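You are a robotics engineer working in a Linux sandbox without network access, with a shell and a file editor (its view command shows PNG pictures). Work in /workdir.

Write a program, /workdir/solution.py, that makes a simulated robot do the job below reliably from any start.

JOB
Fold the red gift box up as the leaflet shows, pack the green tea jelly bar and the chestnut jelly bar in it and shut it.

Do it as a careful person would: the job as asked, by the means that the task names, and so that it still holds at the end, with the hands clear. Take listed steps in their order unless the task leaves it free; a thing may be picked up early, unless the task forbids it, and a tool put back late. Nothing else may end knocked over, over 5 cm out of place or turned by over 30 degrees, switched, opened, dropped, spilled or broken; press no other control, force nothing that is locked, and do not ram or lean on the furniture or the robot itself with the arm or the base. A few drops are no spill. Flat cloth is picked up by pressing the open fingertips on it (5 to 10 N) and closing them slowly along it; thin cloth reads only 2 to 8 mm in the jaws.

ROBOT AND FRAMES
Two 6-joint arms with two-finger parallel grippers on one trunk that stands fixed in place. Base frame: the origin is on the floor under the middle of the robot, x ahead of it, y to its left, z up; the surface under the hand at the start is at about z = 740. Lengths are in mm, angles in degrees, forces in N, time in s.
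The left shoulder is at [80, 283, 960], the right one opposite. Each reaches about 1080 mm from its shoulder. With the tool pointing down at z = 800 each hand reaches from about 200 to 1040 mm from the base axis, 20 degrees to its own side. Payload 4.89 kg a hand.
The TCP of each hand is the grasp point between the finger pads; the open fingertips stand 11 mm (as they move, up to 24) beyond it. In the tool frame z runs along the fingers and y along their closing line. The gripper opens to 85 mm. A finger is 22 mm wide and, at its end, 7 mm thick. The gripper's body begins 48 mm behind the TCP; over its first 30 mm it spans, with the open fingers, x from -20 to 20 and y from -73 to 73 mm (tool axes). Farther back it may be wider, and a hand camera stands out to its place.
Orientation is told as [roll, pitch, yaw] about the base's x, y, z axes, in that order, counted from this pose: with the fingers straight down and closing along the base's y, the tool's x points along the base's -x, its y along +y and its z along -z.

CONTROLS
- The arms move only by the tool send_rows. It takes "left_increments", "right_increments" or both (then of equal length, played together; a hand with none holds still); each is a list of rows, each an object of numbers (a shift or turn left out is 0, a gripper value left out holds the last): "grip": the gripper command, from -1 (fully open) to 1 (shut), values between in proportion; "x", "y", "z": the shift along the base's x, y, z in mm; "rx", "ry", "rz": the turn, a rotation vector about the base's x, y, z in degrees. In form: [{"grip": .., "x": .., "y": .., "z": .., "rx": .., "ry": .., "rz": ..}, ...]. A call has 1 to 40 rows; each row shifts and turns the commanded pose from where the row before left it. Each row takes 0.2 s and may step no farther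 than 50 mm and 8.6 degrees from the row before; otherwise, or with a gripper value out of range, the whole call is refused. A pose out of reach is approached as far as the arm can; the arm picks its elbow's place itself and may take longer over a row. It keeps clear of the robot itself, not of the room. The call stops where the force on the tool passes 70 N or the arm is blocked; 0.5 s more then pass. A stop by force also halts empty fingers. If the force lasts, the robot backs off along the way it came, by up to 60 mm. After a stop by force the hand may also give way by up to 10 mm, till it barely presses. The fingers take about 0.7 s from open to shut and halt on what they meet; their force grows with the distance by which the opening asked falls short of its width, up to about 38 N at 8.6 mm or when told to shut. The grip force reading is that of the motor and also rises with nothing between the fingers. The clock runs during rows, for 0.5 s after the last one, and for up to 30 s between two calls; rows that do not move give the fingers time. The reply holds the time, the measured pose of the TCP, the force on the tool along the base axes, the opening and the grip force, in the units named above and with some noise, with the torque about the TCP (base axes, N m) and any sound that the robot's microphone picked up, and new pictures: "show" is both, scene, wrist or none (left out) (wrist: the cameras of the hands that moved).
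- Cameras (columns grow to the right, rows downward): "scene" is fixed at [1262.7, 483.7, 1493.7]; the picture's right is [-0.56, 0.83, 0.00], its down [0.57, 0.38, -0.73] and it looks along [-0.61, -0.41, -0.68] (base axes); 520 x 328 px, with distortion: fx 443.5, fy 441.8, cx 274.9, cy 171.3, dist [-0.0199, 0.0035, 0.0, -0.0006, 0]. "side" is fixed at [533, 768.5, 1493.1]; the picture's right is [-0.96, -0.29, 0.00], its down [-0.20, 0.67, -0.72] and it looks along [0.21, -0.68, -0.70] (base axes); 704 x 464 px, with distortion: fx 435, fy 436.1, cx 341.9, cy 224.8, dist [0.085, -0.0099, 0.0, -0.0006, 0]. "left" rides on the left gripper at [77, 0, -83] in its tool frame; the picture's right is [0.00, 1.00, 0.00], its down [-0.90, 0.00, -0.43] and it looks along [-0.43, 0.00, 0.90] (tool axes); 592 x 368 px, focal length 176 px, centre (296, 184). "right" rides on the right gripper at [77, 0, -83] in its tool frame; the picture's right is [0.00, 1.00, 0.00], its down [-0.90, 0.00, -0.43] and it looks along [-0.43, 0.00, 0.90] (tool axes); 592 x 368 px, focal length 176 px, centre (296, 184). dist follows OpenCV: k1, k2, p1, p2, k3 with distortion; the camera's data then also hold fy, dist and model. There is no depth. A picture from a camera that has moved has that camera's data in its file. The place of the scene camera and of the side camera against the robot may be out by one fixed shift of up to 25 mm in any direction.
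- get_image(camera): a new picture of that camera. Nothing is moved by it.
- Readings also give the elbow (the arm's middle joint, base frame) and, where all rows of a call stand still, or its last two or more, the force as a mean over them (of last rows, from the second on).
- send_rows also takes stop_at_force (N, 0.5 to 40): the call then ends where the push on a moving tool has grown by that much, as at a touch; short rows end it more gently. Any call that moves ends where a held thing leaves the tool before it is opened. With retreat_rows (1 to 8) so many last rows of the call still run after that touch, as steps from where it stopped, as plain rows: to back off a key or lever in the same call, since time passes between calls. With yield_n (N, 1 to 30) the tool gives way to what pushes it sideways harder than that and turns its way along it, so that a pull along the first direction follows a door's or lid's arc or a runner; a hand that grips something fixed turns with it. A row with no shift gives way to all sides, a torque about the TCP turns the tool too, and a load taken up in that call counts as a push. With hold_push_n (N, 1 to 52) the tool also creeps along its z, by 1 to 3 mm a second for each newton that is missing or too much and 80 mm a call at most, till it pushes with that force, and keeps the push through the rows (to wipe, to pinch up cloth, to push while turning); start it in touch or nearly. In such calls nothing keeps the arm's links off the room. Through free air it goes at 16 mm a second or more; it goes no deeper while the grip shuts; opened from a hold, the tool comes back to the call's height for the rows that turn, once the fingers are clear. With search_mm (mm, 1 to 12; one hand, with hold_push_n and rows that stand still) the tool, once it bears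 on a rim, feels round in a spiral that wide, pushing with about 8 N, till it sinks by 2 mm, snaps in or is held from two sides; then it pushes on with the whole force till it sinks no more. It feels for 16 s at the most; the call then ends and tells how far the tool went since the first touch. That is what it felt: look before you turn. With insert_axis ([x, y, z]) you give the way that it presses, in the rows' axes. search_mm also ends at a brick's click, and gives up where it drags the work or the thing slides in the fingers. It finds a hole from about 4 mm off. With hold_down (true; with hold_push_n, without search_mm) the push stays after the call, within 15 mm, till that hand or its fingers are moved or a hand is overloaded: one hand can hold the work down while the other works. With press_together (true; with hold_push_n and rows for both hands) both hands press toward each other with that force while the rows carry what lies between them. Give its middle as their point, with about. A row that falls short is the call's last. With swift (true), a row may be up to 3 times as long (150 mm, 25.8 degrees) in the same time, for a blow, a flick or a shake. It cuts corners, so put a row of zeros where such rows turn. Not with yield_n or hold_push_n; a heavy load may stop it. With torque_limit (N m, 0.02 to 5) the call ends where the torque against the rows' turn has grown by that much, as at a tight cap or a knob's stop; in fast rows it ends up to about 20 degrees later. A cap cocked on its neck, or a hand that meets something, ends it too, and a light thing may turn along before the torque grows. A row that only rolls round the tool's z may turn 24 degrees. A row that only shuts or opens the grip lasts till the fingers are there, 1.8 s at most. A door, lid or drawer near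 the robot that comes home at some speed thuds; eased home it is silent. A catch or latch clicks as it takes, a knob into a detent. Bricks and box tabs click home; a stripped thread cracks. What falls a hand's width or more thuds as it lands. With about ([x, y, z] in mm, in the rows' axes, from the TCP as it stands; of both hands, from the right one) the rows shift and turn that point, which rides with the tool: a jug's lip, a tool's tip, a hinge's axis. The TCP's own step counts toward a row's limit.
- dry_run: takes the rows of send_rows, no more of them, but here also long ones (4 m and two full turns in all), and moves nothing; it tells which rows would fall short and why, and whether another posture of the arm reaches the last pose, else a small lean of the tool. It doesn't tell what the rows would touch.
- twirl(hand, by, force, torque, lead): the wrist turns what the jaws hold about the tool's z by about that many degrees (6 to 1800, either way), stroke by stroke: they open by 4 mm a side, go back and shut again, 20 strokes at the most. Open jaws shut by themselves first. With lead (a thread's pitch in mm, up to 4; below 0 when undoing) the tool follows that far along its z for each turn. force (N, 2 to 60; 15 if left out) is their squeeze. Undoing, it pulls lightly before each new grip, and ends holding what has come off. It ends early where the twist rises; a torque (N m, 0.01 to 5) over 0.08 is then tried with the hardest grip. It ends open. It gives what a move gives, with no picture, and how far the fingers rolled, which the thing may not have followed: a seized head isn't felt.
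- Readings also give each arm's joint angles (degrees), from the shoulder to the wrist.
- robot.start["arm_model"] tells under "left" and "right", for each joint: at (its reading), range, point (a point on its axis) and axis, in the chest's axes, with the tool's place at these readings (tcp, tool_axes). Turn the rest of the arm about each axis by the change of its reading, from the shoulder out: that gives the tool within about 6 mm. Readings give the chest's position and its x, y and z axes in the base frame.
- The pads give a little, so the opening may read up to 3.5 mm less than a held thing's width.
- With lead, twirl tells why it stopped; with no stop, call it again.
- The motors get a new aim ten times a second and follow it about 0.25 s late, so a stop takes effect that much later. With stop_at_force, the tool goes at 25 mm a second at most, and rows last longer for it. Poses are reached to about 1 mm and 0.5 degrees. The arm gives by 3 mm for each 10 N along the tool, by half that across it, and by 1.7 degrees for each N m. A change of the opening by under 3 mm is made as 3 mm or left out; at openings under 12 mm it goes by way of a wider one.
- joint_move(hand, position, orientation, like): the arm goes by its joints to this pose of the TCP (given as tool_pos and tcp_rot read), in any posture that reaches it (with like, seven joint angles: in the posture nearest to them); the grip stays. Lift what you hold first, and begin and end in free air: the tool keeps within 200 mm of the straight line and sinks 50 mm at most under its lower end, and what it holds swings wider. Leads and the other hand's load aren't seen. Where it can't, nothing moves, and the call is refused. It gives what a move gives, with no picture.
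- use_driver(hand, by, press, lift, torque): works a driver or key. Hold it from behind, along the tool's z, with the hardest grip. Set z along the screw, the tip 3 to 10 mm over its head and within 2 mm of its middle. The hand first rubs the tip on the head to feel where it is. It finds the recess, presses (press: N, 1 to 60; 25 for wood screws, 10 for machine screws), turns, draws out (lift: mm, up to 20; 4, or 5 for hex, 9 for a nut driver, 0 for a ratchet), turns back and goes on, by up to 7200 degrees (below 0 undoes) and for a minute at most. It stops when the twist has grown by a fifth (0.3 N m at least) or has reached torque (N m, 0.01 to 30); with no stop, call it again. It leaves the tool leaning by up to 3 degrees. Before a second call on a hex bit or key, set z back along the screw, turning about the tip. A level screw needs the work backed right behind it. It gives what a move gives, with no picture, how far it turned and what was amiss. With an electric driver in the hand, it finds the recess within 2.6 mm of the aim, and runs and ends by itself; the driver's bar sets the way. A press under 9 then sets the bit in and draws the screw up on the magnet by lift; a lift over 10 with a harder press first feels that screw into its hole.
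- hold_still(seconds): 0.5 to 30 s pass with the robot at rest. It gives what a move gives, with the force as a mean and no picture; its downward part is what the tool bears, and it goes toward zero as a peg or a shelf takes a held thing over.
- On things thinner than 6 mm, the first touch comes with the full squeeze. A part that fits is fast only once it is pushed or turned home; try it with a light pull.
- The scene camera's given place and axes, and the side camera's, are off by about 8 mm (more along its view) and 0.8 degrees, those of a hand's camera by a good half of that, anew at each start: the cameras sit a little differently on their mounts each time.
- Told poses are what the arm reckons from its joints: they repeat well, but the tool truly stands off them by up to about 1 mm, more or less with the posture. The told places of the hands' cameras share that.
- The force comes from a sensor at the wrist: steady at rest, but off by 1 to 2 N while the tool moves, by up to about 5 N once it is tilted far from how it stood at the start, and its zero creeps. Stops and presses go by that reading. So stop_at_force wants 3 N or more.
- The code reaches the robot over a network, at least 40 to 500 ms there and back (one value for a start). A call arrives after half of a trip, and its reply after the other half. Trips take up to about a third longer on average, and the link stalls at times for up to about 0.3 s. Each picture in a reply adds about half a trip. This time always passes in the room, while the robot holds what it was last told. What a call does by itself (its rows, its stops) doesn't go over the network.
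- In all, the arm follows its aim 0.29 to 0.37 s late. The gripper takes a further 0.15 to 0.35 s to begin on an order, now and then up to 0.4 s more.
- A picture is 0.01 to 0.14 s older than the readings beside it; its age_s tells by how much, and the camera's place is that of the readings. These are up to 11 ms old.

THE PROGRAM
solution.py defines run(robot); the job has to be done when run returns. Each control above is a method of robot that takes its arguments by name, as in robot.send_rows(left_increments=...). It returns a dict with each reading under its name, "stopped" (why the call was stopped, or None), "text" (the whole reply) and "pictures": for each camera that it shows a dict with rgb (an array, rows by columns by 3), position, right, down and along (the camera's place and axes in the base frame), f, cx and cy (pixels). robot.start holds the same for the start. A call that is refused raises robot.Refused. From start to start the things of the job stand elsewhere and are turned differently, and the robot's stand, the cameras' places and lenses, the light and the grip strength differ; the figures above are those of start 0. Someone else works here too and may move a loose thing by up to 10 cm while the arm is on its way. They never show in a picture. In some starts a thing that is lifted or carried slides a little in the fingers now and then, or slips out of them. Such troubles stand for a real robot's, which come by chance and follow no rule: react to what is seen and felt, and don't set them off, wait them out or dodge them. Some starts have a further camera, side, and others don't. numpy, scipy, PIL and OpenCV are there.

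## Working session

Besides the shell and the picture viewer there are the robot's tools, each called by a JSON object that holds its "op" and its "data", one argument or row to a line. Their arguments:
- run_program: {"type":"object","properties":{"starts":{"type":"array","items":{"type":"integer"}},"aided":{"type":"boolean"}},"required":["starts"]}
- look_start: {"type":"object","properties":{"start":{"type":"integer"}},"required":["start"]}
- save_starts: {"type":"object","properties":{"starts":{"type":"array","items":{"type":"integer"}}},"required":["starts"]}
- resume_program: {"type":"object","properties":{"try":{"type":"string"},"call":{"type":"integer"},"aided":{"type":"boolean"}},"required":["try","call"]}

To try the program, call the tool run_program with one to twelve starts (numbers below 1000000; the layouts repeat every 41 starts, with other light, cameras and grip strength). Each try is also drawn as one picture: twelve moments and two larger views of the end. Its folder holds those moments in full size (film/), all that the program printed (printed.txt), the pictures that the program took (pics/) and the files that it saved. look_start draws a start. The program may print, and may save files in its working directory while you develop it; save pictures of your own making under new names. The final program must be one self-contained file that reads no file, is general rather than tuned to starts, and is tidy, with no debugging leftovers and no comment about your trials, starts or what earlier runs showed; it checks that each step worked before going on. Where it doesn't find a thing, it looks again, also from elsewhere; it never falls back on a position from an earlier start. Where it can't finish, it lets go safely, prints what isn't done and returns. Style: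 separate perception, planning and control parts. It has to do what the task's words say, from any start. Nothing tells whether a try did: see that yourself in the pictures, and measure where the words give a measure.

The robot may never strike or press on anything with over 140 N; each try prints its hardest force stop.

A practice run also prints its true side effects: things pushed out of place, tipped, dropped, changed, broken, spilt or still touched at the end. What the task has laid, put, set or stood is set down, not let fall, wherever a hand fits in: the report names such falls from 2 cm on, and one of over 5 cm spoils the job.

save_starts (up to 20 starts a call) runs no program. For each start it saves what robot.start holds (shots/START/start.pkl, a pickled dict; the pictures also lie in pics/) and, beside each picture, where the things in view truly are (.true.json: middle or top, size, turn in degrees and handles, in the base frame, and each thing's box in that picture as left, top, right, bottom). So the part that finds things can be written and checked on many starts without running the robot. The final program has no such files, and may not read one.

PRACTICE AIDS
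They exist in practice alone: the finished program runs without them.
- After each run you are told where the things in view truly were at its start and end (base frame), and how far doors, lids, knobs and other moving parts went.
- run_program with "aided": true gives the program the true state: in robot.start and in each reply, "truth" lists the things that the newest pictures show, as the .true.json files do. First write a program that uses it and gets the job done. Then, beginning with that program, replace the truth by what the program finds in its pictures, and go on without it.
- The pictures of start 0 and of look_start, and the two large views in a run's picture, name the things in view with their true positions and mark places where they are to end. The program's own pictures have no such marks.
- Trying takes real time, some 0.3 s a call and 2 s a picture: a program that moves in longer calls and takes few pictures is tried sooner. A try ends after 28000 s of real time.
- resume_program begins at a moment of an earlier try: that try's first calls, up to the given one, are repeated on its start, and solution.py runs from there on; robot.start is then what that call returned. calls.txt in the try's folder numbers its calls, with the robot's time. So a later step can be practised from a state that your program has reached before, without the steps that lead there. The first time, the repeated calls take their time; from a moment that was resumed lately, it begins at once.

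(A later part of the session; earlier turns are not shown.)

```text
truly, parts that move: red gift box lid flap turns from 90 (shut) to 0 (open) degrees: -0 at the start, -0 to 109.5 on the way, 87.6 at the end; red gift box left lid wing turns from 90 (shut) to 0 (open) degrees: 0 at the start, 0 to 88 on the way, 88 at the end; red gift box lid turns from 90 (shut) to 0 (open) degrees: 0 at the start, -1.5 to 92.3 on the way, 92.3 at the end; red gift box inner wall turns from 90 (shut) to 0 (open) degrees: -0 at the start, -0 to 124.7 on the way, 93.4 at the end; red gift box left back ear turns from 90 (shut) to 0 (open) degrees: 0 at the start, -35.1 to 90.1 on the way, 89.6 at the end; red gift box back wall turns from 90 (shut) to 0 (open) degrees: -0 at the start, -0.1 to 90.5 on the way, 87.7 at the end; red gift box right lid wing turns from 90 (shut) to 0 (open) degrees: 0 at the start, 0 to 89.7 on the way, 88 at the end; red gift box wall top turns from 90 (shut) to 0 (open) degrees: -0 at the start, -0.5 to 87.5 on the way, 85.8 at the end
The box is folded, both bars are in it and the lid is shut.

start 1003: the program ran to its end; ended at 591 s after 315 calls; force stops 0; side effects: none; picture: runs/060_start1003/film.png
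truly, at the start (base frame, mm): red gift box middle [721.0, 146.0, 741.0], turned 100.0 degrees; green tea jelly bar middle [813.0, 426.0, 751.0], turned -7.0 degrees; red gift box inside top [719.0, 146.0, 742.0], turned 100.0 degrees; chestnut jelly bar middle [758.0, -68.0, 751.0], turned -157.0 degrees; red gift box right back ear middle [612.0, 246.0, 741.0], turned to 0.0 degrees (shut 90.0, open 0.0); red gift box right side middle [701.0, 262.0, 741.0], turned to -0.0 degrees (shut 90.0, open 0.0); red gift box left lid wing middle [560.0, 10.0, 741.0], turned to 0.0 degrees (shut 90.0, open 0.0); red gift box right front ear middle [791.0, 276.0, 741.0], turned to -0.0 degrees (shut 90.0, open 0.0); red gift box left back ear middle [651.0, 16.0, 741.0], turned to 0.0 degrees (shut 90.0, open 0.0); red gift box right lid wing middle [524.0, 222.0, 741.0], turned to 0.0 degrees (shut 90.0, open 0.0); red gift box left side middle [740.0, 31.0, 741.0], turned to -0.0 degrees (shut 90.0, open 0.0); red gift box back wall middle [631.0, 131.0, 741.0], turned to -0.0 degrees (shut 90.0, open 0.0); red gift box lid middle [545.0, 117.0, 741.0], turned to 0.0 degrees (shut 90.0, open 0.0); red gift box lid flap middle [464.0, 103.0, 741.0], turned to -0.0 degrees (shut 90.0, open 0.0); red gift box front wall middle [810.0, 161.0, 741.0], turned to -0.0 degrees (shut 90.0, open 0.0); red gift box wall top middle [838.0, 166.0, 741.0], turned to -0.0 degrees (shut 90.0, open 0.0)
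truly, at the end (base frame, mm): red gift box middle [563.0, -1.0, 741.0], turned -95.0 degrees; green tea jelly bar middle [567.0, 33.0, 753.0], turned 85.0 degrees; red gift box inside top [564.0, -1.0, 742.0], turned -95.0 degrees; chestnut jelly bar middle [563.0, -36.0, 753.0], turned 84.0 degrees; red gift box left lid wing middle [573.0, 87.0, 773.0], turned to 88.0 degrees (shut 90.0, open 0.0); red gift box right back ear middle [619.0, -70.0, 767.0], turned to 90.0 degrees (shut 90.0, open 0.0); red gift box right lid wing middle [557.0, -89.0, 773.0], turned to 88.0 degrees (shut 90.0, open 0.0); red gift box left side middle [571.0, 90.0, 767.0], turned to 89.3 degrees (shut 90.0, open 0.0); red gift box left back ear middle [630.0, 57.0, 767.0], turned to 90.0 degrees (shut 90.0, open 0.0); red gift box right side middle [554.0, -92.0, 767.0], turned to 89.3 degrees (shut 90.0, open 0.0); red gift box lid middle [568.0, -1.0, 792.0], turned to 92.5 degrees (shut 90.0, open 0.0); red gift box back wall middle [628.0, -7.0, 767.0], turned to 88.0 degrees (shut 90.0, open 0.0); red gift box left front ear middle [506.0, 67.0, 767.0], turned to 89.6 degrees (shut 90.0, open 0.0); red gift box wall top middle [500.0, 5.0, 793.0], turned to 86.9 degrees (shut 90.0, open 0.0); red gift box right front ear middle [495.0, -57.0, 767.0], turned to 89.6 degrees (shut 90.0, open 0.0)
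truly, parts that move: red gift box right back ear turns from 90 (shut) to 0 (open) degrees: 0 at the start, -35.4 to 90.1 on the way, 90 at the end; red gift box right side turns from 90 (shut) to 0 (open) degrees: -0 at the start, -0 to 89.3 on the way, 89.3 at the end; red gift box left lid wing turns from 90 (shut) to 0 (open) degrees: 0 at the start, 0 to 88 on the way, 88 at the end; red gift box right front ear turns from 90 (shut) to 0 (open) degrees: -0 at the start, -32.9 to 138.4 on the way, 89.6 at the end; red gift box left back ear turns from 90 (shut) to 0 (open) degrees: 0 at the start, -35.2 to 90.1 on the way, 90 at the end; red gift box right lid wing turns from 90 (shut) to 0 (open) degrees: 0 at the start, 0 to 89.6 on the way, 88 at the end; red gift box left side turns from 90 (shut) to 0 (open) degrees: -0 at the start, -0 to 90 on the way, 89.3 at the end; red gift box back wall turns from 90 (shut) to 0 (open) degrees: -0 at the start, -0.3 to 90.5 on the way, 88 at the end
The box is folded, both bars are in it and the lid is shut.

start 1004: the program ran to its end; ended at 178 s after 103 calls; force stops 0; side effects: none; picture: runs/060_start1004/film.png
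truly, at the start (base frame, mm): red gift box middle [832.0, -123.0, 741.0], turned 58.0 degrees; green tea jelly bar middle [759.0, 221.0, 751.0], turned -156.0 degrees; red gift box inside top [831.0, -122.0, 742.0], turned 58.0 degrees; chestnut jelly bar middle [835.0, -398.0, 751.0], turned -157.0 degrees; red gift box right lid wing middle [737.0, 65.0, 741.0], turned to 0.0 degrees (shut 90.0, open 0.0); red gift box lid flap middle [612.0, 17.0, 741.0], turned to -0.0 degrees (shut 90.0, open 0.0); red gift box left back ear middle [694.0, -173.0, 741.0], turned to 0.0 degrees (shut 90.0, open 0.0); red gift box lid middle [682.0, -28.0, 741.0], turned to 0.0 degrees (shut 90.0, open 0.0); red gift box left side middle [770.0, -222.0, 741.0], turned to -0.0 degrees (shut 90.0, open 0.0); red gift box left lid wing middle [622.0, -116.0, 741.0], turned to 0.0 degrees (shut 90.0, open 0.0); red gift box right back ear middle [819.0, 24.0, 741.0], turned to 0.0 degrees (shut 90.0, open 0.0); red gift box left front ear middle [847.0, -270.0, 741.0], turned to -0.0 degrees (shut 90.0, open 0.0); red gift box back wall middle [756.0, -74.0, 741.0], turned to -0.0 degrees (shut 90.0, open 0.0); red gift box right side middle [895.0, -24.0, 741.0], turned to -0.0 degrees (shut 90.0, open 0.0); red gift box front wall middle [909.0, -171.0, 741.0], turned to -0.0 degrees (shut 90.0, open 0.0)
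truly, at the end (base frame, mm): red gift box middle [648.0, 2.0, 741.0], turned -90.0 degrees; green tea jelly bar middle [750.0, 320.0, 751.0], turned -90.0 degrees; red gift box inside top [649.0, 2.0, 742.0], turned -90.0 degrees; chestnut jelly bar middle [839.0, -417.0, 751.0], turned 159.0 degrees; red gift box right back ear middle [737.0, -115.0, 741.0], turned to 0.4 degrees (shut 90.0, open 0.0); red gift box left back ear middle [739.0, 118.0, 741.0], turned to 0.3 degrees (shut 90.0, open 0.0); red gift box left side middle [649.0, 119.0, 741.0], turned to 0.0 degrees (shut 90.0, open 0.0); red gift box right side middle [647.0, -115.0, 741.0], turned to 0.1 degrees (shut 90.0, open 0.0); red gift box back wall middle [739.0, 1.0, 741.0], turned to 0.0 degrees (shut 90.0, open 0.0); red gift box right lid wing middle [829.0, -106.0, 741.0], turned to 0.7 degrees (shut 90.0, open 0.0); red gift box left lid wing middle [830.0, 108.0, 741.0], turned to 0.2 degrees (shut 90.0, open 0.0); red gift box left front ear middle [557.0, 119.0, 741.0], turned to 0.1 degrees (shut 90.0, open 0.0); red gift box right front ear middle [556.0, -114.0, 741.0], turned to 0.2 degrees (shut 90.0, open 0.0); red gift box lid middle [826.0, 1.0, 741.0], turned to -0.0 degrees (shut 90.0, open 0.0); red gift box front wall middle [557.0, 3.0, 741.0], turned to 0.0 degrees (shut 90.0, open 0.0); red gift box wall top middle [529.0, 3.0, 741.0], turned to 0.5 degrees (shut 90.0, open 0.0)
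truly, parts that move: red gift box right lid wing turns from 90 (shut) to 0 (open) degrees: 0 at the start, 0 to 0.7 on the way, 0.7 at the end; red gift box lid flap turns from 90 (shut) to 0 (open) degrees: -0 at the start, -0 to -0 on the way, 0 at the end; red gift box left back ear turns from 90 (shut) to 0 (open) degrees: 0 at the start, 0 to 0.3 on the way, 0.3 at the end; red gift box lid turns from 90 (shut) to 0 (open) degrees: 0 at the start, -0.1 to 0.1 on the way, -0 at the end; red gift box left side turns from 90 (shut) to 0 (open) degrees: -0 at the start, -0 to 0.1 on the way, 0 at the end; red gift box left lid wing turns from 90 (shut) to 0 (open) degrees: 0 at the start, 0 to 0.2 on the way, 0.2 at the end; red gift box right back ear turns from 90 (shut) to 0 (open) degrees: 0 at the start, 0 to 0.4 on the way, 0.4 at the end; red gift box left front ear turns from 90 (shut) to 0 (open) degrees: -0 at the start, -0 to 0.5 on the way, 0.1 at the end
Backing off: the arm met something: stopped in row 10 (right hand): the held thing left the tool; the commanded pose is now the measured one
Backing off: the box is not to be seen as it should be
Backing off: the box is not to be seen as it should be
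Backing off: the box is not to be seen as it should be
Could not fold the left side up: it did not work in several tries.
Not done: fold the left side up; fold the right side up; fold the left ears in; fold the right ears in; fold the front wall over and lock its tabs; crease the left wing; crease the right wing; crease the flap; fold the back wall up; pack the green tea jelly bar; pack the chestnut jelly bar; shut the lid.

start 1005: the program ran to its end; ended at 884 s after 504 calls; force stops 0; side effects: none; picture: runs/060_start1005/film.png
truly, at the start (base frame, mm): red gift box middle [788.0, -35.0, 741.0], turned 38.0 degrees; green tea jelly bar middle [688.0, 282.0, 751.0], turned 104.0 degrees; red gift box inside top [787.0, -34.0, 742.0], turned 38.0 degrees; chestnut jelly bar middle [649.0, -288.0, 751.0], turned 174.0 degrees; red gift box lid flap middle [629.0, 171.0, 741.0], turned to -0.0 degrees (shut 90.0, open 0.0); red gift box left lid wing middle [592.0, 42.0, 741.0], turned to 0.0 degrees (shut 90.0, open 0.0); red gift box lid middle [679.0, 105.0, 741.0], turned to 0.0 degrees (shut 90.0, open 0.0); red gift box left front ear middle [752.0, -179.0, 741.0], turned to -0.0 degrees (shut 90.0, open 0.0); red gift box left side middle [695.0, -107.0, 741.0], turned to -0.0 degrees (shut 90.0, open 0.0); red gift box left back ear middle [641.0, -36.0, 741.0], turned to 0.0 degrees (shut 90.0, open 0.0); red gift box right lid wing middle [762.0, 173.0, 741.0], turned to 0.0 degrees (shut 90.0, open 0.0); red gift box back wall middle [733.0, 36.0, 741.0], turned to -0.0 degrees (shut 90.0, open 0.0); red gift box right back ear middle [825.0, 107.0, 741.0], turned to 0.0 degrees (shut 90.0, open 0.0); red gift box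 front wall middle [843.0, -107.0, 741.0], turned to -0.0 degrees (shut 90.0, open 0.0); red gift box wall top middle [861.0, -130.0, 741.0], turned to -0.0 degrees (shut 90.0, open 0.0); red gift box inner wall middle [878.0, -152.0, 741.0], turned to -0.0 degrees (shut 90.0, open 0.0)
truly, at the end (base frame, mm): red gift box middle [574.0, 8.0, 741.0], turned -85.0 degrees; green tea jelly bar middle [568.0, 42.0, 753.0], turned 95.0 degrees; red gift box inside top [575.0, 8.0, 742.0], turned -85.0 degrees; chestnut jelly bar middle [568.0, -29.0, 753.0], turned 93.0 degrees; red gift box left lid wing middle [639.0, 102.0, 844.0], turned to 86.3 degrees (shut 90.0, open 0.0); red gift box lid flap middle [640.0, 13.0, 908.0], turned to 71.5 degrees (shut 90.0, open 0.0); red gift box right lid wing middle [654.0, -75.0, 844.0], turned to 86.0 degrees (shut 90.0, open 0.0); red gift box lid middle [666.0, 15.0, 842.0], turned to 44.1 degrees (shut 90.0, open 0.0); red gift box left back ear middle [631.0, 80.0, 770.0], turned to 87.4 degrees (shut 90.0, open 0.0); red gift box right side middle [581.0, -87.0, 767.0], turned to 81.2 degrees (shut 90.0, open 0.0); red gift box left side middle [566.0, 102.0, 767.0], turned to 81.5 degrees (shut 90.0, open 0.0); red gift box right back ear middle [642.0, -54.0, 771.0], turned to 87.4 degrees (shut 90.0, open 0.0); red gift box right front ear middle [507.0, -66.0, 771.0], turned to 69.9 degrees (shut 90.0, open 0.0); red gift box left front ear middle [496.0, 69.0, 770.0], turned to 69.6 degrees (shut 90.0, open 0.0); red gift box back wall middle [655.0, 14.0, 761.0], turned to 50.6 degrees (shut 90.0, open 0.0); red gift box inner wall middle [476.0, 0.0, 784.0], turned to 53.5 degrees (shut 90.0, open 0.0)
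truly, parts that move: red gift box lid flap turns from 90 (shut) to 0 (open) degrees: -0 at the start, -0 to 127.4 on the way, 71.5 at the end; red gift box left lid wing turns from 90 (shut) to 0 (open) degrees: 0 at the start, 0 to 86.9 on the way, 86.3 at the end; red gift box lid turns from 90 (shut) to 0 (open) degrees: 0 at the start, -1.5 to 82 on the way, 44.1 at the end; red gift box left front ear turns from 90 (shut) to 0 (open) degrees: -0 at the start, -32.3 to 139.3 on the way, 69.6 at the end; red gift box left side turns from 90 (shut) to 0 (open) degrees: -0 at the start, -0 to 90.7 on the way, 81.5 at the end; red gift box left back ear turns from 90 (shut) to 0 (open) degrees: 0 at the start, -33.8 to 108.4 on the way, 87.4 at the end; red gift box right lid wing turns from 90 (shut) to 0 (open) degrees: 0 at the start, 0 to 89.7 on the way, 86 at the end; red gift box back wall turns from 90 (shut) to 0 (open) degrees: -0 at the start, -0.2 to 92.8 on the way, 50.6 at the end
Could not shut the lid: it did not work in several tries.
Not done: shut the lid.

start 1006: the program ran to its end; ended at 553 s after 285 calls; force stops 0; side effects: none; picture: runs/060_start1006/film.png
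truly, at the start (base frame, mm): red gift box middle [651.0, -139.0, 741.0], turned -10.0 degrees; green tea jelly bar middle [726.0, 308.0, 751.0], turned -14.0 degrees; red gift box inside top [651.0, -138.0, 742.0], turned -10.0 degrees; chestnut jelly bar middle [715.0, -414.0, 751.0], turned -21.0 degrees; red gift box inner wall middle [627.0, -284.0, 741.0], turned to -0.0 degrees (shut 90.0, open 0.0); red gift box wall top middle [631.0, -256.0, 741.0], turned to -0.0 degrees (shut 90.0, open 0.0); red gift box front wall middle [636.0, -228.0, 741.0], turned to -0.0 degrees (shut 90.0, open 0.0); red gift box left front ear middle [521.0, -210.0, 741.0], turned to -0.0 degrees (shut 90.0, open 0.0); red gift box right front ear middle [751.0, -248.0, 741.0], turned to -0.0 degrees (shut 90.0, open 0.0); red gift box left side middle [536.0, -120.0, 741.0], turned to -0.0 degrees (shut 90.0, open 0.0); red gift box left lid wing middle [575.0, 57.0, 741.0], turned to 0.0 degrees (shut 90.0, open 0.0); red gift box lid flap middle [694.0, 118.0, 741.0], turned to -0.0 degrees (shut 90.0, open 0.0); red gift box right side middle [767.0, -158.0, 741.0], turned to -0.0 degrees (shut 90.0, open 0.0); red gift box lid middle [680.0, 36.0, 741.0], turned to 0.0 degrees (shut 90.0, open 0.0); red gift box left back ear middle [551.0, -31.0, 741.0], turned to 0.0 degrees (shut 90.0, open 0.0); red gift box back wall middle [666.0, -49.0, 741.0], turned to -0.0 degrees (shut 90.0, open 0.0)
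truly, at the end (base frame, mm): red gift box middle [571.0, -2.0, 741.0], turned -93.0 degrees; green tea jelly bar middle [573.0, 33.0, 753.0], turned 87.0 degrees; red gift box inside top [572.0, -3.0, 742.0], turned -93.0 degrees; chestnut jelly bar middle [571.0, -38.0, 753.0], turned -93.0 degrees; red gift box right lid wing middle [568.0, -91.0, 773.0], turned to 88.0 degrees (shut 90.0, open 0.0); red gift box left lid wing middle [578.0, 85.0, 773.0], turned to 88.0 degrees (shut 90.0, open 0.0); red gift box right side middle [566.0, -94.0, 767.0], turned to 89.3 degrees (shut 90.0, open 0.0); red gift box left side middle [576.0, 89.0, 767.0], turned to 89.3 degrees (shut 90.0, open 0.0); red gift box right back ear middle [630.0, -69.0, 767.0], turned to 89.8 degrees (shut 90.0, open 0.0); red gift box left back ear middle [636.0, 58.0, 767.0], turned to 89.8 degrees (shut 90.0, open 0.0); red gift box lid middle [576.0, -3.0, 792.0], turned to 92.7 degrees (shut 90.0, open 0.0); red gift box left front ear middle [512.0, 63.0, 767.0], turned to 89.6 degrees (shut 90.0, open 0.0); red gift box right front ear middle [505.0, -61.0, 767.0], turned to 89.6 degrees (shut 90.0, open 0.0); red gift box wall top middle [508.0, 1.0, 793.0], turned to 86.2 degrees (shut 90.0, open 0.0); red gift box back wall middle [636.0, -6.0, 767.0], turned to 87.9 degrees (shut 90.0, open 0.0); red gift box lid flap middle [515.0, 1.0, 770.0], turned to 87.2 degrees (shut 90.0, open 0.0)
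truly, parts that move: red gift box inner wall turns from 90 (shut) to 0 (open) degrees: -0 at the start, -0 to 125.9 on the way, 93 at the end; red gift box wall top turns from 90 (shut) to 0 (open) degrees: -0 at the start, -0 to 87.9 on the way, 86.2 at the end; red gift box front wall turns from 90 (shut) to 0 (open) degrees: -0 at the start, -0 to 90.5 on the way, 89.5 at the end; red gift box left front ear turns from 90 (shut) to 0 (open) degrees: -0 at the start, -32.3 to 139.4 on the way, 89.6 at the end; red gift box right front ear turns from 90 (shut) to 0 (open) degrees: -0 at the start, -32.1 to 140.1 on the way, 89.6 at the end; red gift box left side turns from 90 (shut) to 0 (open) degrees: -0 at the start, -0 to 89.3 on the way, 89.3 at the end; red gift box left lid wing turns from 90 (shut) to 0 (open) degrees: 0 at the start, 0 to 88 on the way, 88 at the end; red gift box lid flap turns from 90 (shut) to 0 (open) degrees: -0 at the start, -0 to 107.7 on the way, 87.2 at the end
The box is folded, both bars are in it and the lid is shut.

start 1007: the program ran to its end; ended at 605 s after 294 calls; force stops 0; side effects: none; picture: runs/060_start1007/film.png
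truly, at the start (base frame, mm): red gift box middle [588.0, -44.0, 741.0], turned 21.0 degrees; green tea jelly bar middle [537.0, 356.0, 751.0], turned 33.0 degrees; red gift box inside top [588.0, -43.0, 742.0], turned 21.0 degrees; chestnut jelly bar middle [690.0, -316.0, 751.0], turned -154.0 degrees; red gift box inner wall middle [640.0, -182.0, 741.0], turned to -0.0 degrees (shut 90.0, open 0.0); red gift box wall top middle [630.0, -156.0, 741.0], turned to -0.0 degrees (shut 90.0, open 0.0); red gift box right lid wing middle [625.0, 163.0, 741.0], turned to 0.0 degrees (shut 90.0, open 0.0); red gift box front wall middle [620.0, -129.0, 741.0], turned to -0.0 degrees (shut 90.0, open 0.0); red gift box lid flap middle [496.0, 200.0, 741.0], turned to -0.0 degrees (shut 90.0, open 0.0); red gift box left front ear middle [511.0, -171.0, 741.0], turned to -0.0 degrees (shut 90.0, open 0.0); green plug middle [730.0, -586.0, 747.0], turned -90.0 degrees; red gift box right front ear middle [730.0, -89.0, 741.0], turned to -0.0 degrees (shut 90.0, open 0.0); red gift box lid middle [525.0, 122.0, 741.0], turned to 0.0 degrees (shut 90.0, open 0.0); red gift box right back ear middle [666.0, 81.0, 741.0], turned to 0.0 degrees (shut 90.0, open 0.0); red gift box back wall middle [556.0, 41.0, 741.0], turned to -0.0 degrees (shut 90.0, open 0.0); red gift box left side middle [478.0, -86.0, 741.0], turned to -0.0 degrees (shut 90.0, open 0.0)
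truly, at the end (base frame, mm): red gift box middle [496.0, -4.0, 741.0], turned -93.0 degrees; green tea jelly bar middle [501.0, 31.0, 753.0], turned 87.0 degrees; red gift box inside top [497.0, -4.0, 742.0], turned -93.0 degrees; chestnut jelly bar middle [495.0, -40.0, 753.0], turned 87.0 degrees; red gift box right lid wing middle [493.0, -92.0, 773.0], turned to 88.0 degrees (shut 90.0, open 0.0); red gift box left lid wing middle [503.0, 84.0, 773.0], turned to 88.0 degrees (shut 90.0, open 0.0); red gift box right side middle [491.0, -95.0, 767.0], turned to 89.2 degrees (shut 90.0, open 0.0); red gift box right back ear middle [555.0, -70.0, 767.0], turned to 89.6 degrees (shut 90.0, open 0.0); red gift box left side middle [501.0, 88.0, 767.0], turned to 89.2 degrees (shut 90.0, open 0.0); red gift box left back ear middle [561.0, 57.0, 767.0], turned to 89.6 degrees (shut 90.0, open 0.0); red gift box lid middle [501.0, -4.0, 793.0], turned to 92.2 degrees (shut 90.0, open 0.0); red gift box left front ear middle [437.0, 62.0, 767.0], turned to 89.6 degrees (shut 90.0, open 0.0); red gift box back wall middle [561.0, -7.0, 767.0], turned to 87.7 degrees (shut 90.0, open 0.0); red gift box right front ear middle [430.0, -62.0, 767.0], turned to 89.6 degrees (shut 90.0, open 0.0); red gift box wall top middle [433.0, 0.0, 793.0], turned to 86.1 degrees (shut 90.0, open 0.0); red gift box lid flap middle [440.0, -1.0, 771.0], turned to 87.6 degrees (shut 90.0, open 0.0)
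truly, parts that move: red gift box inner wall turns from 90 (shut) to 0 (open) degrees: -0 at the start, -1.2 to 124.2 on the way, 93.1 at the end; red gift box wall top turns from 90 (shut) to 0 (open) degrees: -0 at the start, -1.1 to 87.8 on the way, 86.1 at the end; red gift box right lid wing turns from 90 (shut) to 0 (open) degrees: 0 at the start, 0 to 89.7 on the way, 88 at the end; red gift box front wall turns from 90 (shut) to 0 (open) degrees: -0 at the start, -0.1 to 90.5 on the way, 89.5 at the end; red gift box lid flap turns from 90 (shut) to 0 (open) degrees: -0 at the start, -0 to 110.2 on the way, 87.6 at the end; red gift box left front ear turns from 90 (shut) to 0 (open) degrees: -0 at the start, -33 to 139.4 on the way, 89.6 at the end; red gift box right front ear turns from 90 (shut) to 0 (open) degrees: -0 at the start, -32.8 to 141.1 on the way, 89.6 at the end; red gift box lid turns from 90 (shut) to 0 (open) degrees: 0 at the start, -1.5 to 92.2 on the way, 92.2 at the end
The box is folded, both bars are in it and the lid is shut.

start 1008: the program ran to its end; ended at 603 s after 316 calls; force stops 0; side effects: none; picture: runs/060_start1008/film.png
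truly, at the start (base frame, mm): red gift box middle [822.0, 107.0, 741.0], turned 146.0 degrees; green tea jelly bar middle [810.0, 412.0, 751.0], turned -32.0 degrees; red gift box inside top [821.0, 106.0, 742.0], turned 146.0 degrees; chestnut jelly bar middle [808.0, -269.0, 751.0], turned 24.0 degrees; red gift box right front ear middle [777.0, 248.0, 741.0], turned to -0.0 degrees (shut 90.0, open 0.0); red gift box lid flap middle [676.0, -109.0, 741.0], turned to -0.0 degrees (shut 90.0, open 0.0); red gift box right side middle [725.0, 173.0, 741.0], turned to -0.0 degrees (shut 90.0, open 0.0); red gift box lid middle [722.0, -40.0, 741.0], turned to 0.0 degrees (shut 90.0, open 0.0); red gift box left lid wing middle [809.0, -103.0, 741.0], turned to 0.0 degrees (shut 90.0, open 0.0); red gift box wall top middle [889.0, 206.0, 741.0], turned to -0.0 degrees (shut 90.0, open 0.0); red gift box inner wall middle [904.0, 229.0, 741.0], turned to -0.0 degrees (shut 90.0, open 0.0); red gift box front wall middle [873.0, 182.0, 741.0], turned to -0.0 degrees (shut 90.0, open 0.0); red gift box right lid wing middle [632.0, 17.0, 741.0], turned to 0.0 degrees (shut 90.0, open 0.0); red gift box right back ear middle [675.0, 98.0, 741.0], turned to 0.0 degrees (shut 90.0, open 0.0); red gift box back wall middle [771.0, 32.0, 741.0], turned to -0.0 degrees (shut 90.0, open 0.0); red gift box left back ear middle [868.0, -33.0, 741.0], turned to 0.0 degrees (shut 90.0, open 0.0)
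truly, at the end (base frame, mm): red gift box middle [544.0, 1.0, 741.0], turned -92.0 degrees; green tea jelly bar middle [545.0, 36.0, 753.0], turned 88.0 degrees; red gift box inside top [545.0, 1.0, 742.0], turned -92.0 degrees; chestnut jelly bar middle [542.0, -34.0, 753.0], turned -92.0 degrees; red gift box left back ear middle [609.0, 61.0, 767.0], turned to 89.6 degrees (shut 90.0, open 0.0); red gift box right back ear middle [604.0, -65.0, 767.0], turned to 89.6 degrees (shut 90.0, open 0.0); red gift box left lid wing middle [551.0, 89.0, 772.0], turned to 88.0 degrees (shut 90.0, open 0.0); red gift box right lid wing middle [543.0, -88.0, 772.0], turned to 88.0 degrees (shut 90.0, open 0.0); red gift box left side middle [548.0, 92.0, 767.0], turned to 89.4 degrees (shut 90.0, open 0.0)
truly, parts that move: red gift box right front ear turns from 90 (shut) to 0 (open) degrees: -0 at the start, -32.1 to 140 on the way, 89.6 at the end; red gift box lid flap turns from 90 (shut) to 0 (open) degrees: -0 at the start, -0 to 107.3 on the way, 86.5 at the end; red gift box right side turns from 90 (shut) to 0 (open) degrees: -0 at the start, -0 to 89.4 on the way, 89.4 at the end; red gift box lid turns from 90 (shut) to 0 (open) degrees: 0 at the start, -0.7 to 93.4 on the way, 93.4 at the end; red gift box left lid wing turns from 90 (shut) to 0 (open) degrees: 0 at the start, 0 to 88 on the way, 88 at the end; red gift box wall top turns from 90 (shut) to 0 (open) degrees: -0 at the start, -0 to 87.8 on the way, 86.1 at the end; red gift box inner wall turns from 90 (shut) to 0 (open) degrees: -0 at the start, -0.1 to 126.3 on the way, 93.1 at the end; red gift box front wall turns from 90 (shut) to 0 (open) degrees: -0 at the start, -0.1 to 90.5 on the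 way, 89.5 at the end
The box is folded, both bars are in it and the lid is shut.

start 1009: the program ran to its end; ended at 718 s after 351 calls; force stops 0; side effects: none; picture: runs/060_start1009/film.png
truly, at the start (base frame, mm): red gift box middle [749.0, -32.0, 741.0], turned 96.0 degrees; green tea jelly bar middle [897.0, 219.0, 751.0], turned 148.0 degrees; red gift box inside top [747.0, -32.0, 742.0], turned 96.0 degrees; chestnut jelly bar middle [660.0, -279.0, 751.0], turned 87.0 degrees; red gift box left lid wing middle [580.0, -158.0, 741.0], turned to 0.0 degrees (shut 90.0, open 0.0); red gift box right lid wing middle [557.0, 55.0, 741.0], turned to 0.0 degrees (shut 90.0, open 0.0); red gift box lid flap middle [489.0, -60.0, 741.0], turned to -0.0 degrees (shut 90.0, open 0.0); red gift box lid middle [572.0, -51.0, 741.0], turned to -0.0 degrees (shut 90.0, open 0.0); red gift box right back ear middle [647.0, 74.0, 741.0], turned to 0.0 degrees (shut 90.0, open 0.0); red gift box left back ear middle [672.0, -158.0, 741.0], turned to 0.0 degrees (shut 90.0, open 0.0); red gift box back wall middle [658.0, -42.0, 741.0], turned to -0.0 degrees (shut 90.0, open 0.0); red gift box right side middle [736.0, 84.0, 741.0], turned to -0.0 degrees (shut 90.0, open 0.0); red gift box left side middle [761.0, -149.0, 741.0], turned to -0.0 degrees (shut 90.0, open 0.0); red gift box right front ear middle [827.0, 94.0, 741.0], turned to -0.0 degrees (shut 90.0, open 0.0)
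truly, at the end (base frame, mm): red gift box middle [562.0, -2.0, 741.0], turned -95.0 degrees; green tea jelly bar middle [570.0, 34.0, 753.0], turned -96.0 degrees; red gift box inside top [563.0, -2.0, 742.0], turned -95.0 degrees; chestnut jelly bar middle [560.0, -35.0, 753.0], turned 85.0 degrees; red gift box right back ear middle [618.0, -71.0, 767.0], turned to 90.3 degrees (shut 90.0, open 0.0); red gift box left back ear middle [630.0, 56.0, 767.0], turned to 90.3 degrees (shut 90.0, open 0.0); red gift box left lid wing middle [572.0, 86.0, 773.0], turned to 88.0 degrees (shut 90.0, open 0.0); red gift box left side middle [570.0, 89.0, 767.0], turned to 89.3 degrees (shut 90.0, open 0.0); red gift box right lid wing middle [556.0, -90.0, 773.0], turned to 88.0 degrees (shut 90.0, open 0.0); red gift box right side middle [554.0, -93.0, 767.0], turned to 89.3 degrees (shut 90.0, open 0.0); red gift box back wall middle [627.0, -8.0, 767.0], turned to 88.2 degrees (shut 90.0, open 0.0)
truly, parts that move: red gift box left lid wing turns from 90 (shut) to 0 (open) degrees: 0 at the start, 0 to 88 on the way, 88 at the end; red gift box right lid wing turns from 90 (shut) to 0 (open) degrees: 0 at the start, 0 to 90.3 on the way, 88 at the end; red gift box lid flap turns from 90 (shut) to 0 (open) degrees: -0 at the start, -0 to 108.3 on the way, 87.6 at the end; red gift box lid turns from 90 (shut) to 0 (open) degrees: -0 at the start, -1.4 to 92.4 on the way, 92.4 at the end; red gift box right back ear turns from 90 (shut) to 0 (open) degrees: 0 at the start, -25.3 to 90.4 on the way, 90.3 at the end; red gift box left back ear turns from 90 (shut) to 0 (open) degrees: 0 at the start, -23.6 to 90.4 on the way, 90.3 at the end; red gift box back wall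 turns from 90 (shut) to 0 (open) degrees: -0 at the start, -0.1 to 90.5 on the way, 88.2 at the end; red gift box right side turns from 90 (shut) to 0 (open) degrees: -0 at the start, -0 to 89.3 on the way, 89.3 at the end
The box is folded, both bars are in it and the lid is shut.
```

```bash
cd /workdir; ls; ls runs | tail -15; wc -l src/*.py; cat runs/060_start1004/printed.txt; tail -30 runs/060_start1004/calls.txt; ls runs/060_start1004/pics | tail
```

```text
__pycache__
dev
log.txt
pics
runs
shots
solution.py
src
start0
059_start34
059_start36
059_start37
059_start38
059_start39
060_start1000
060_start1001
060_start1002
060_start1003
060_start1004
060_start1005
060_start1006
060_start1007
060_start1008
060_start1009
   61 src/10_base.py
   63 src/20_shapes.py
  287 src/30_sight.py
  331 src/40_plan.py
  132 src/50_hands.py
  566 src/60_job.py
   17 src/70_run.py
 1457 total
Backing off: the arm met something: stopped in row 10 (right hand): the held thing left the tool; the commanded pose is now the measured one
Backing off: the box is not to be seen as it should be
Backing off: the box is not to be seen as it should be
Backing off: the box is not to be seen as it should be
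Could not fold the left side up: it did not work in several tries.
Not done: fold the left side up; fold the right side up; fold the left ears in; fold the right ears in; fold the front wall over and lock its tabs; crease the left wing; crease the right wing; crease the flap; fold the back wall up; pack the green tea jelly bar; pack the chestnut jelly bar; shut the lid.
74 124.7 s send_rows
75 124.9 s get_image
76 125.1 s get_image
77 129.9 s send_rows
78 133.5 s send_rows
79 133.7 s get_image
80 135.4 s send_rows
81 137.4 s send_rows
82 139.2 s send_rows
83 140.7 s send_rows
84 140.8 s get_image
85 149.3 s send_rows
86 151.1 s send_rows
87 151.2 s get_image
88 151.5 s get_image
89 154.9 s send_rows
90 156.3 s send_rows
91 156.4 s get_image
92 160.2 s send_rows
93 162.0 s send_rows
94 162.2 s get_image
95 162.4 s get_image
96 165.8 s send_rows
97 167.2 s send_rows
98 167.4 s get_image
99 171.2 s send_rows
100 173.0 s send_rows
101 173.1 s get_image
102 173.3 s get_image
103 177.8 s send_rows
118_left.json
118_left.png
119_right.json
119_right.png
122_left.json
122_left.png
126_left.json
126_left.png
127_right.json
127_right.png
```

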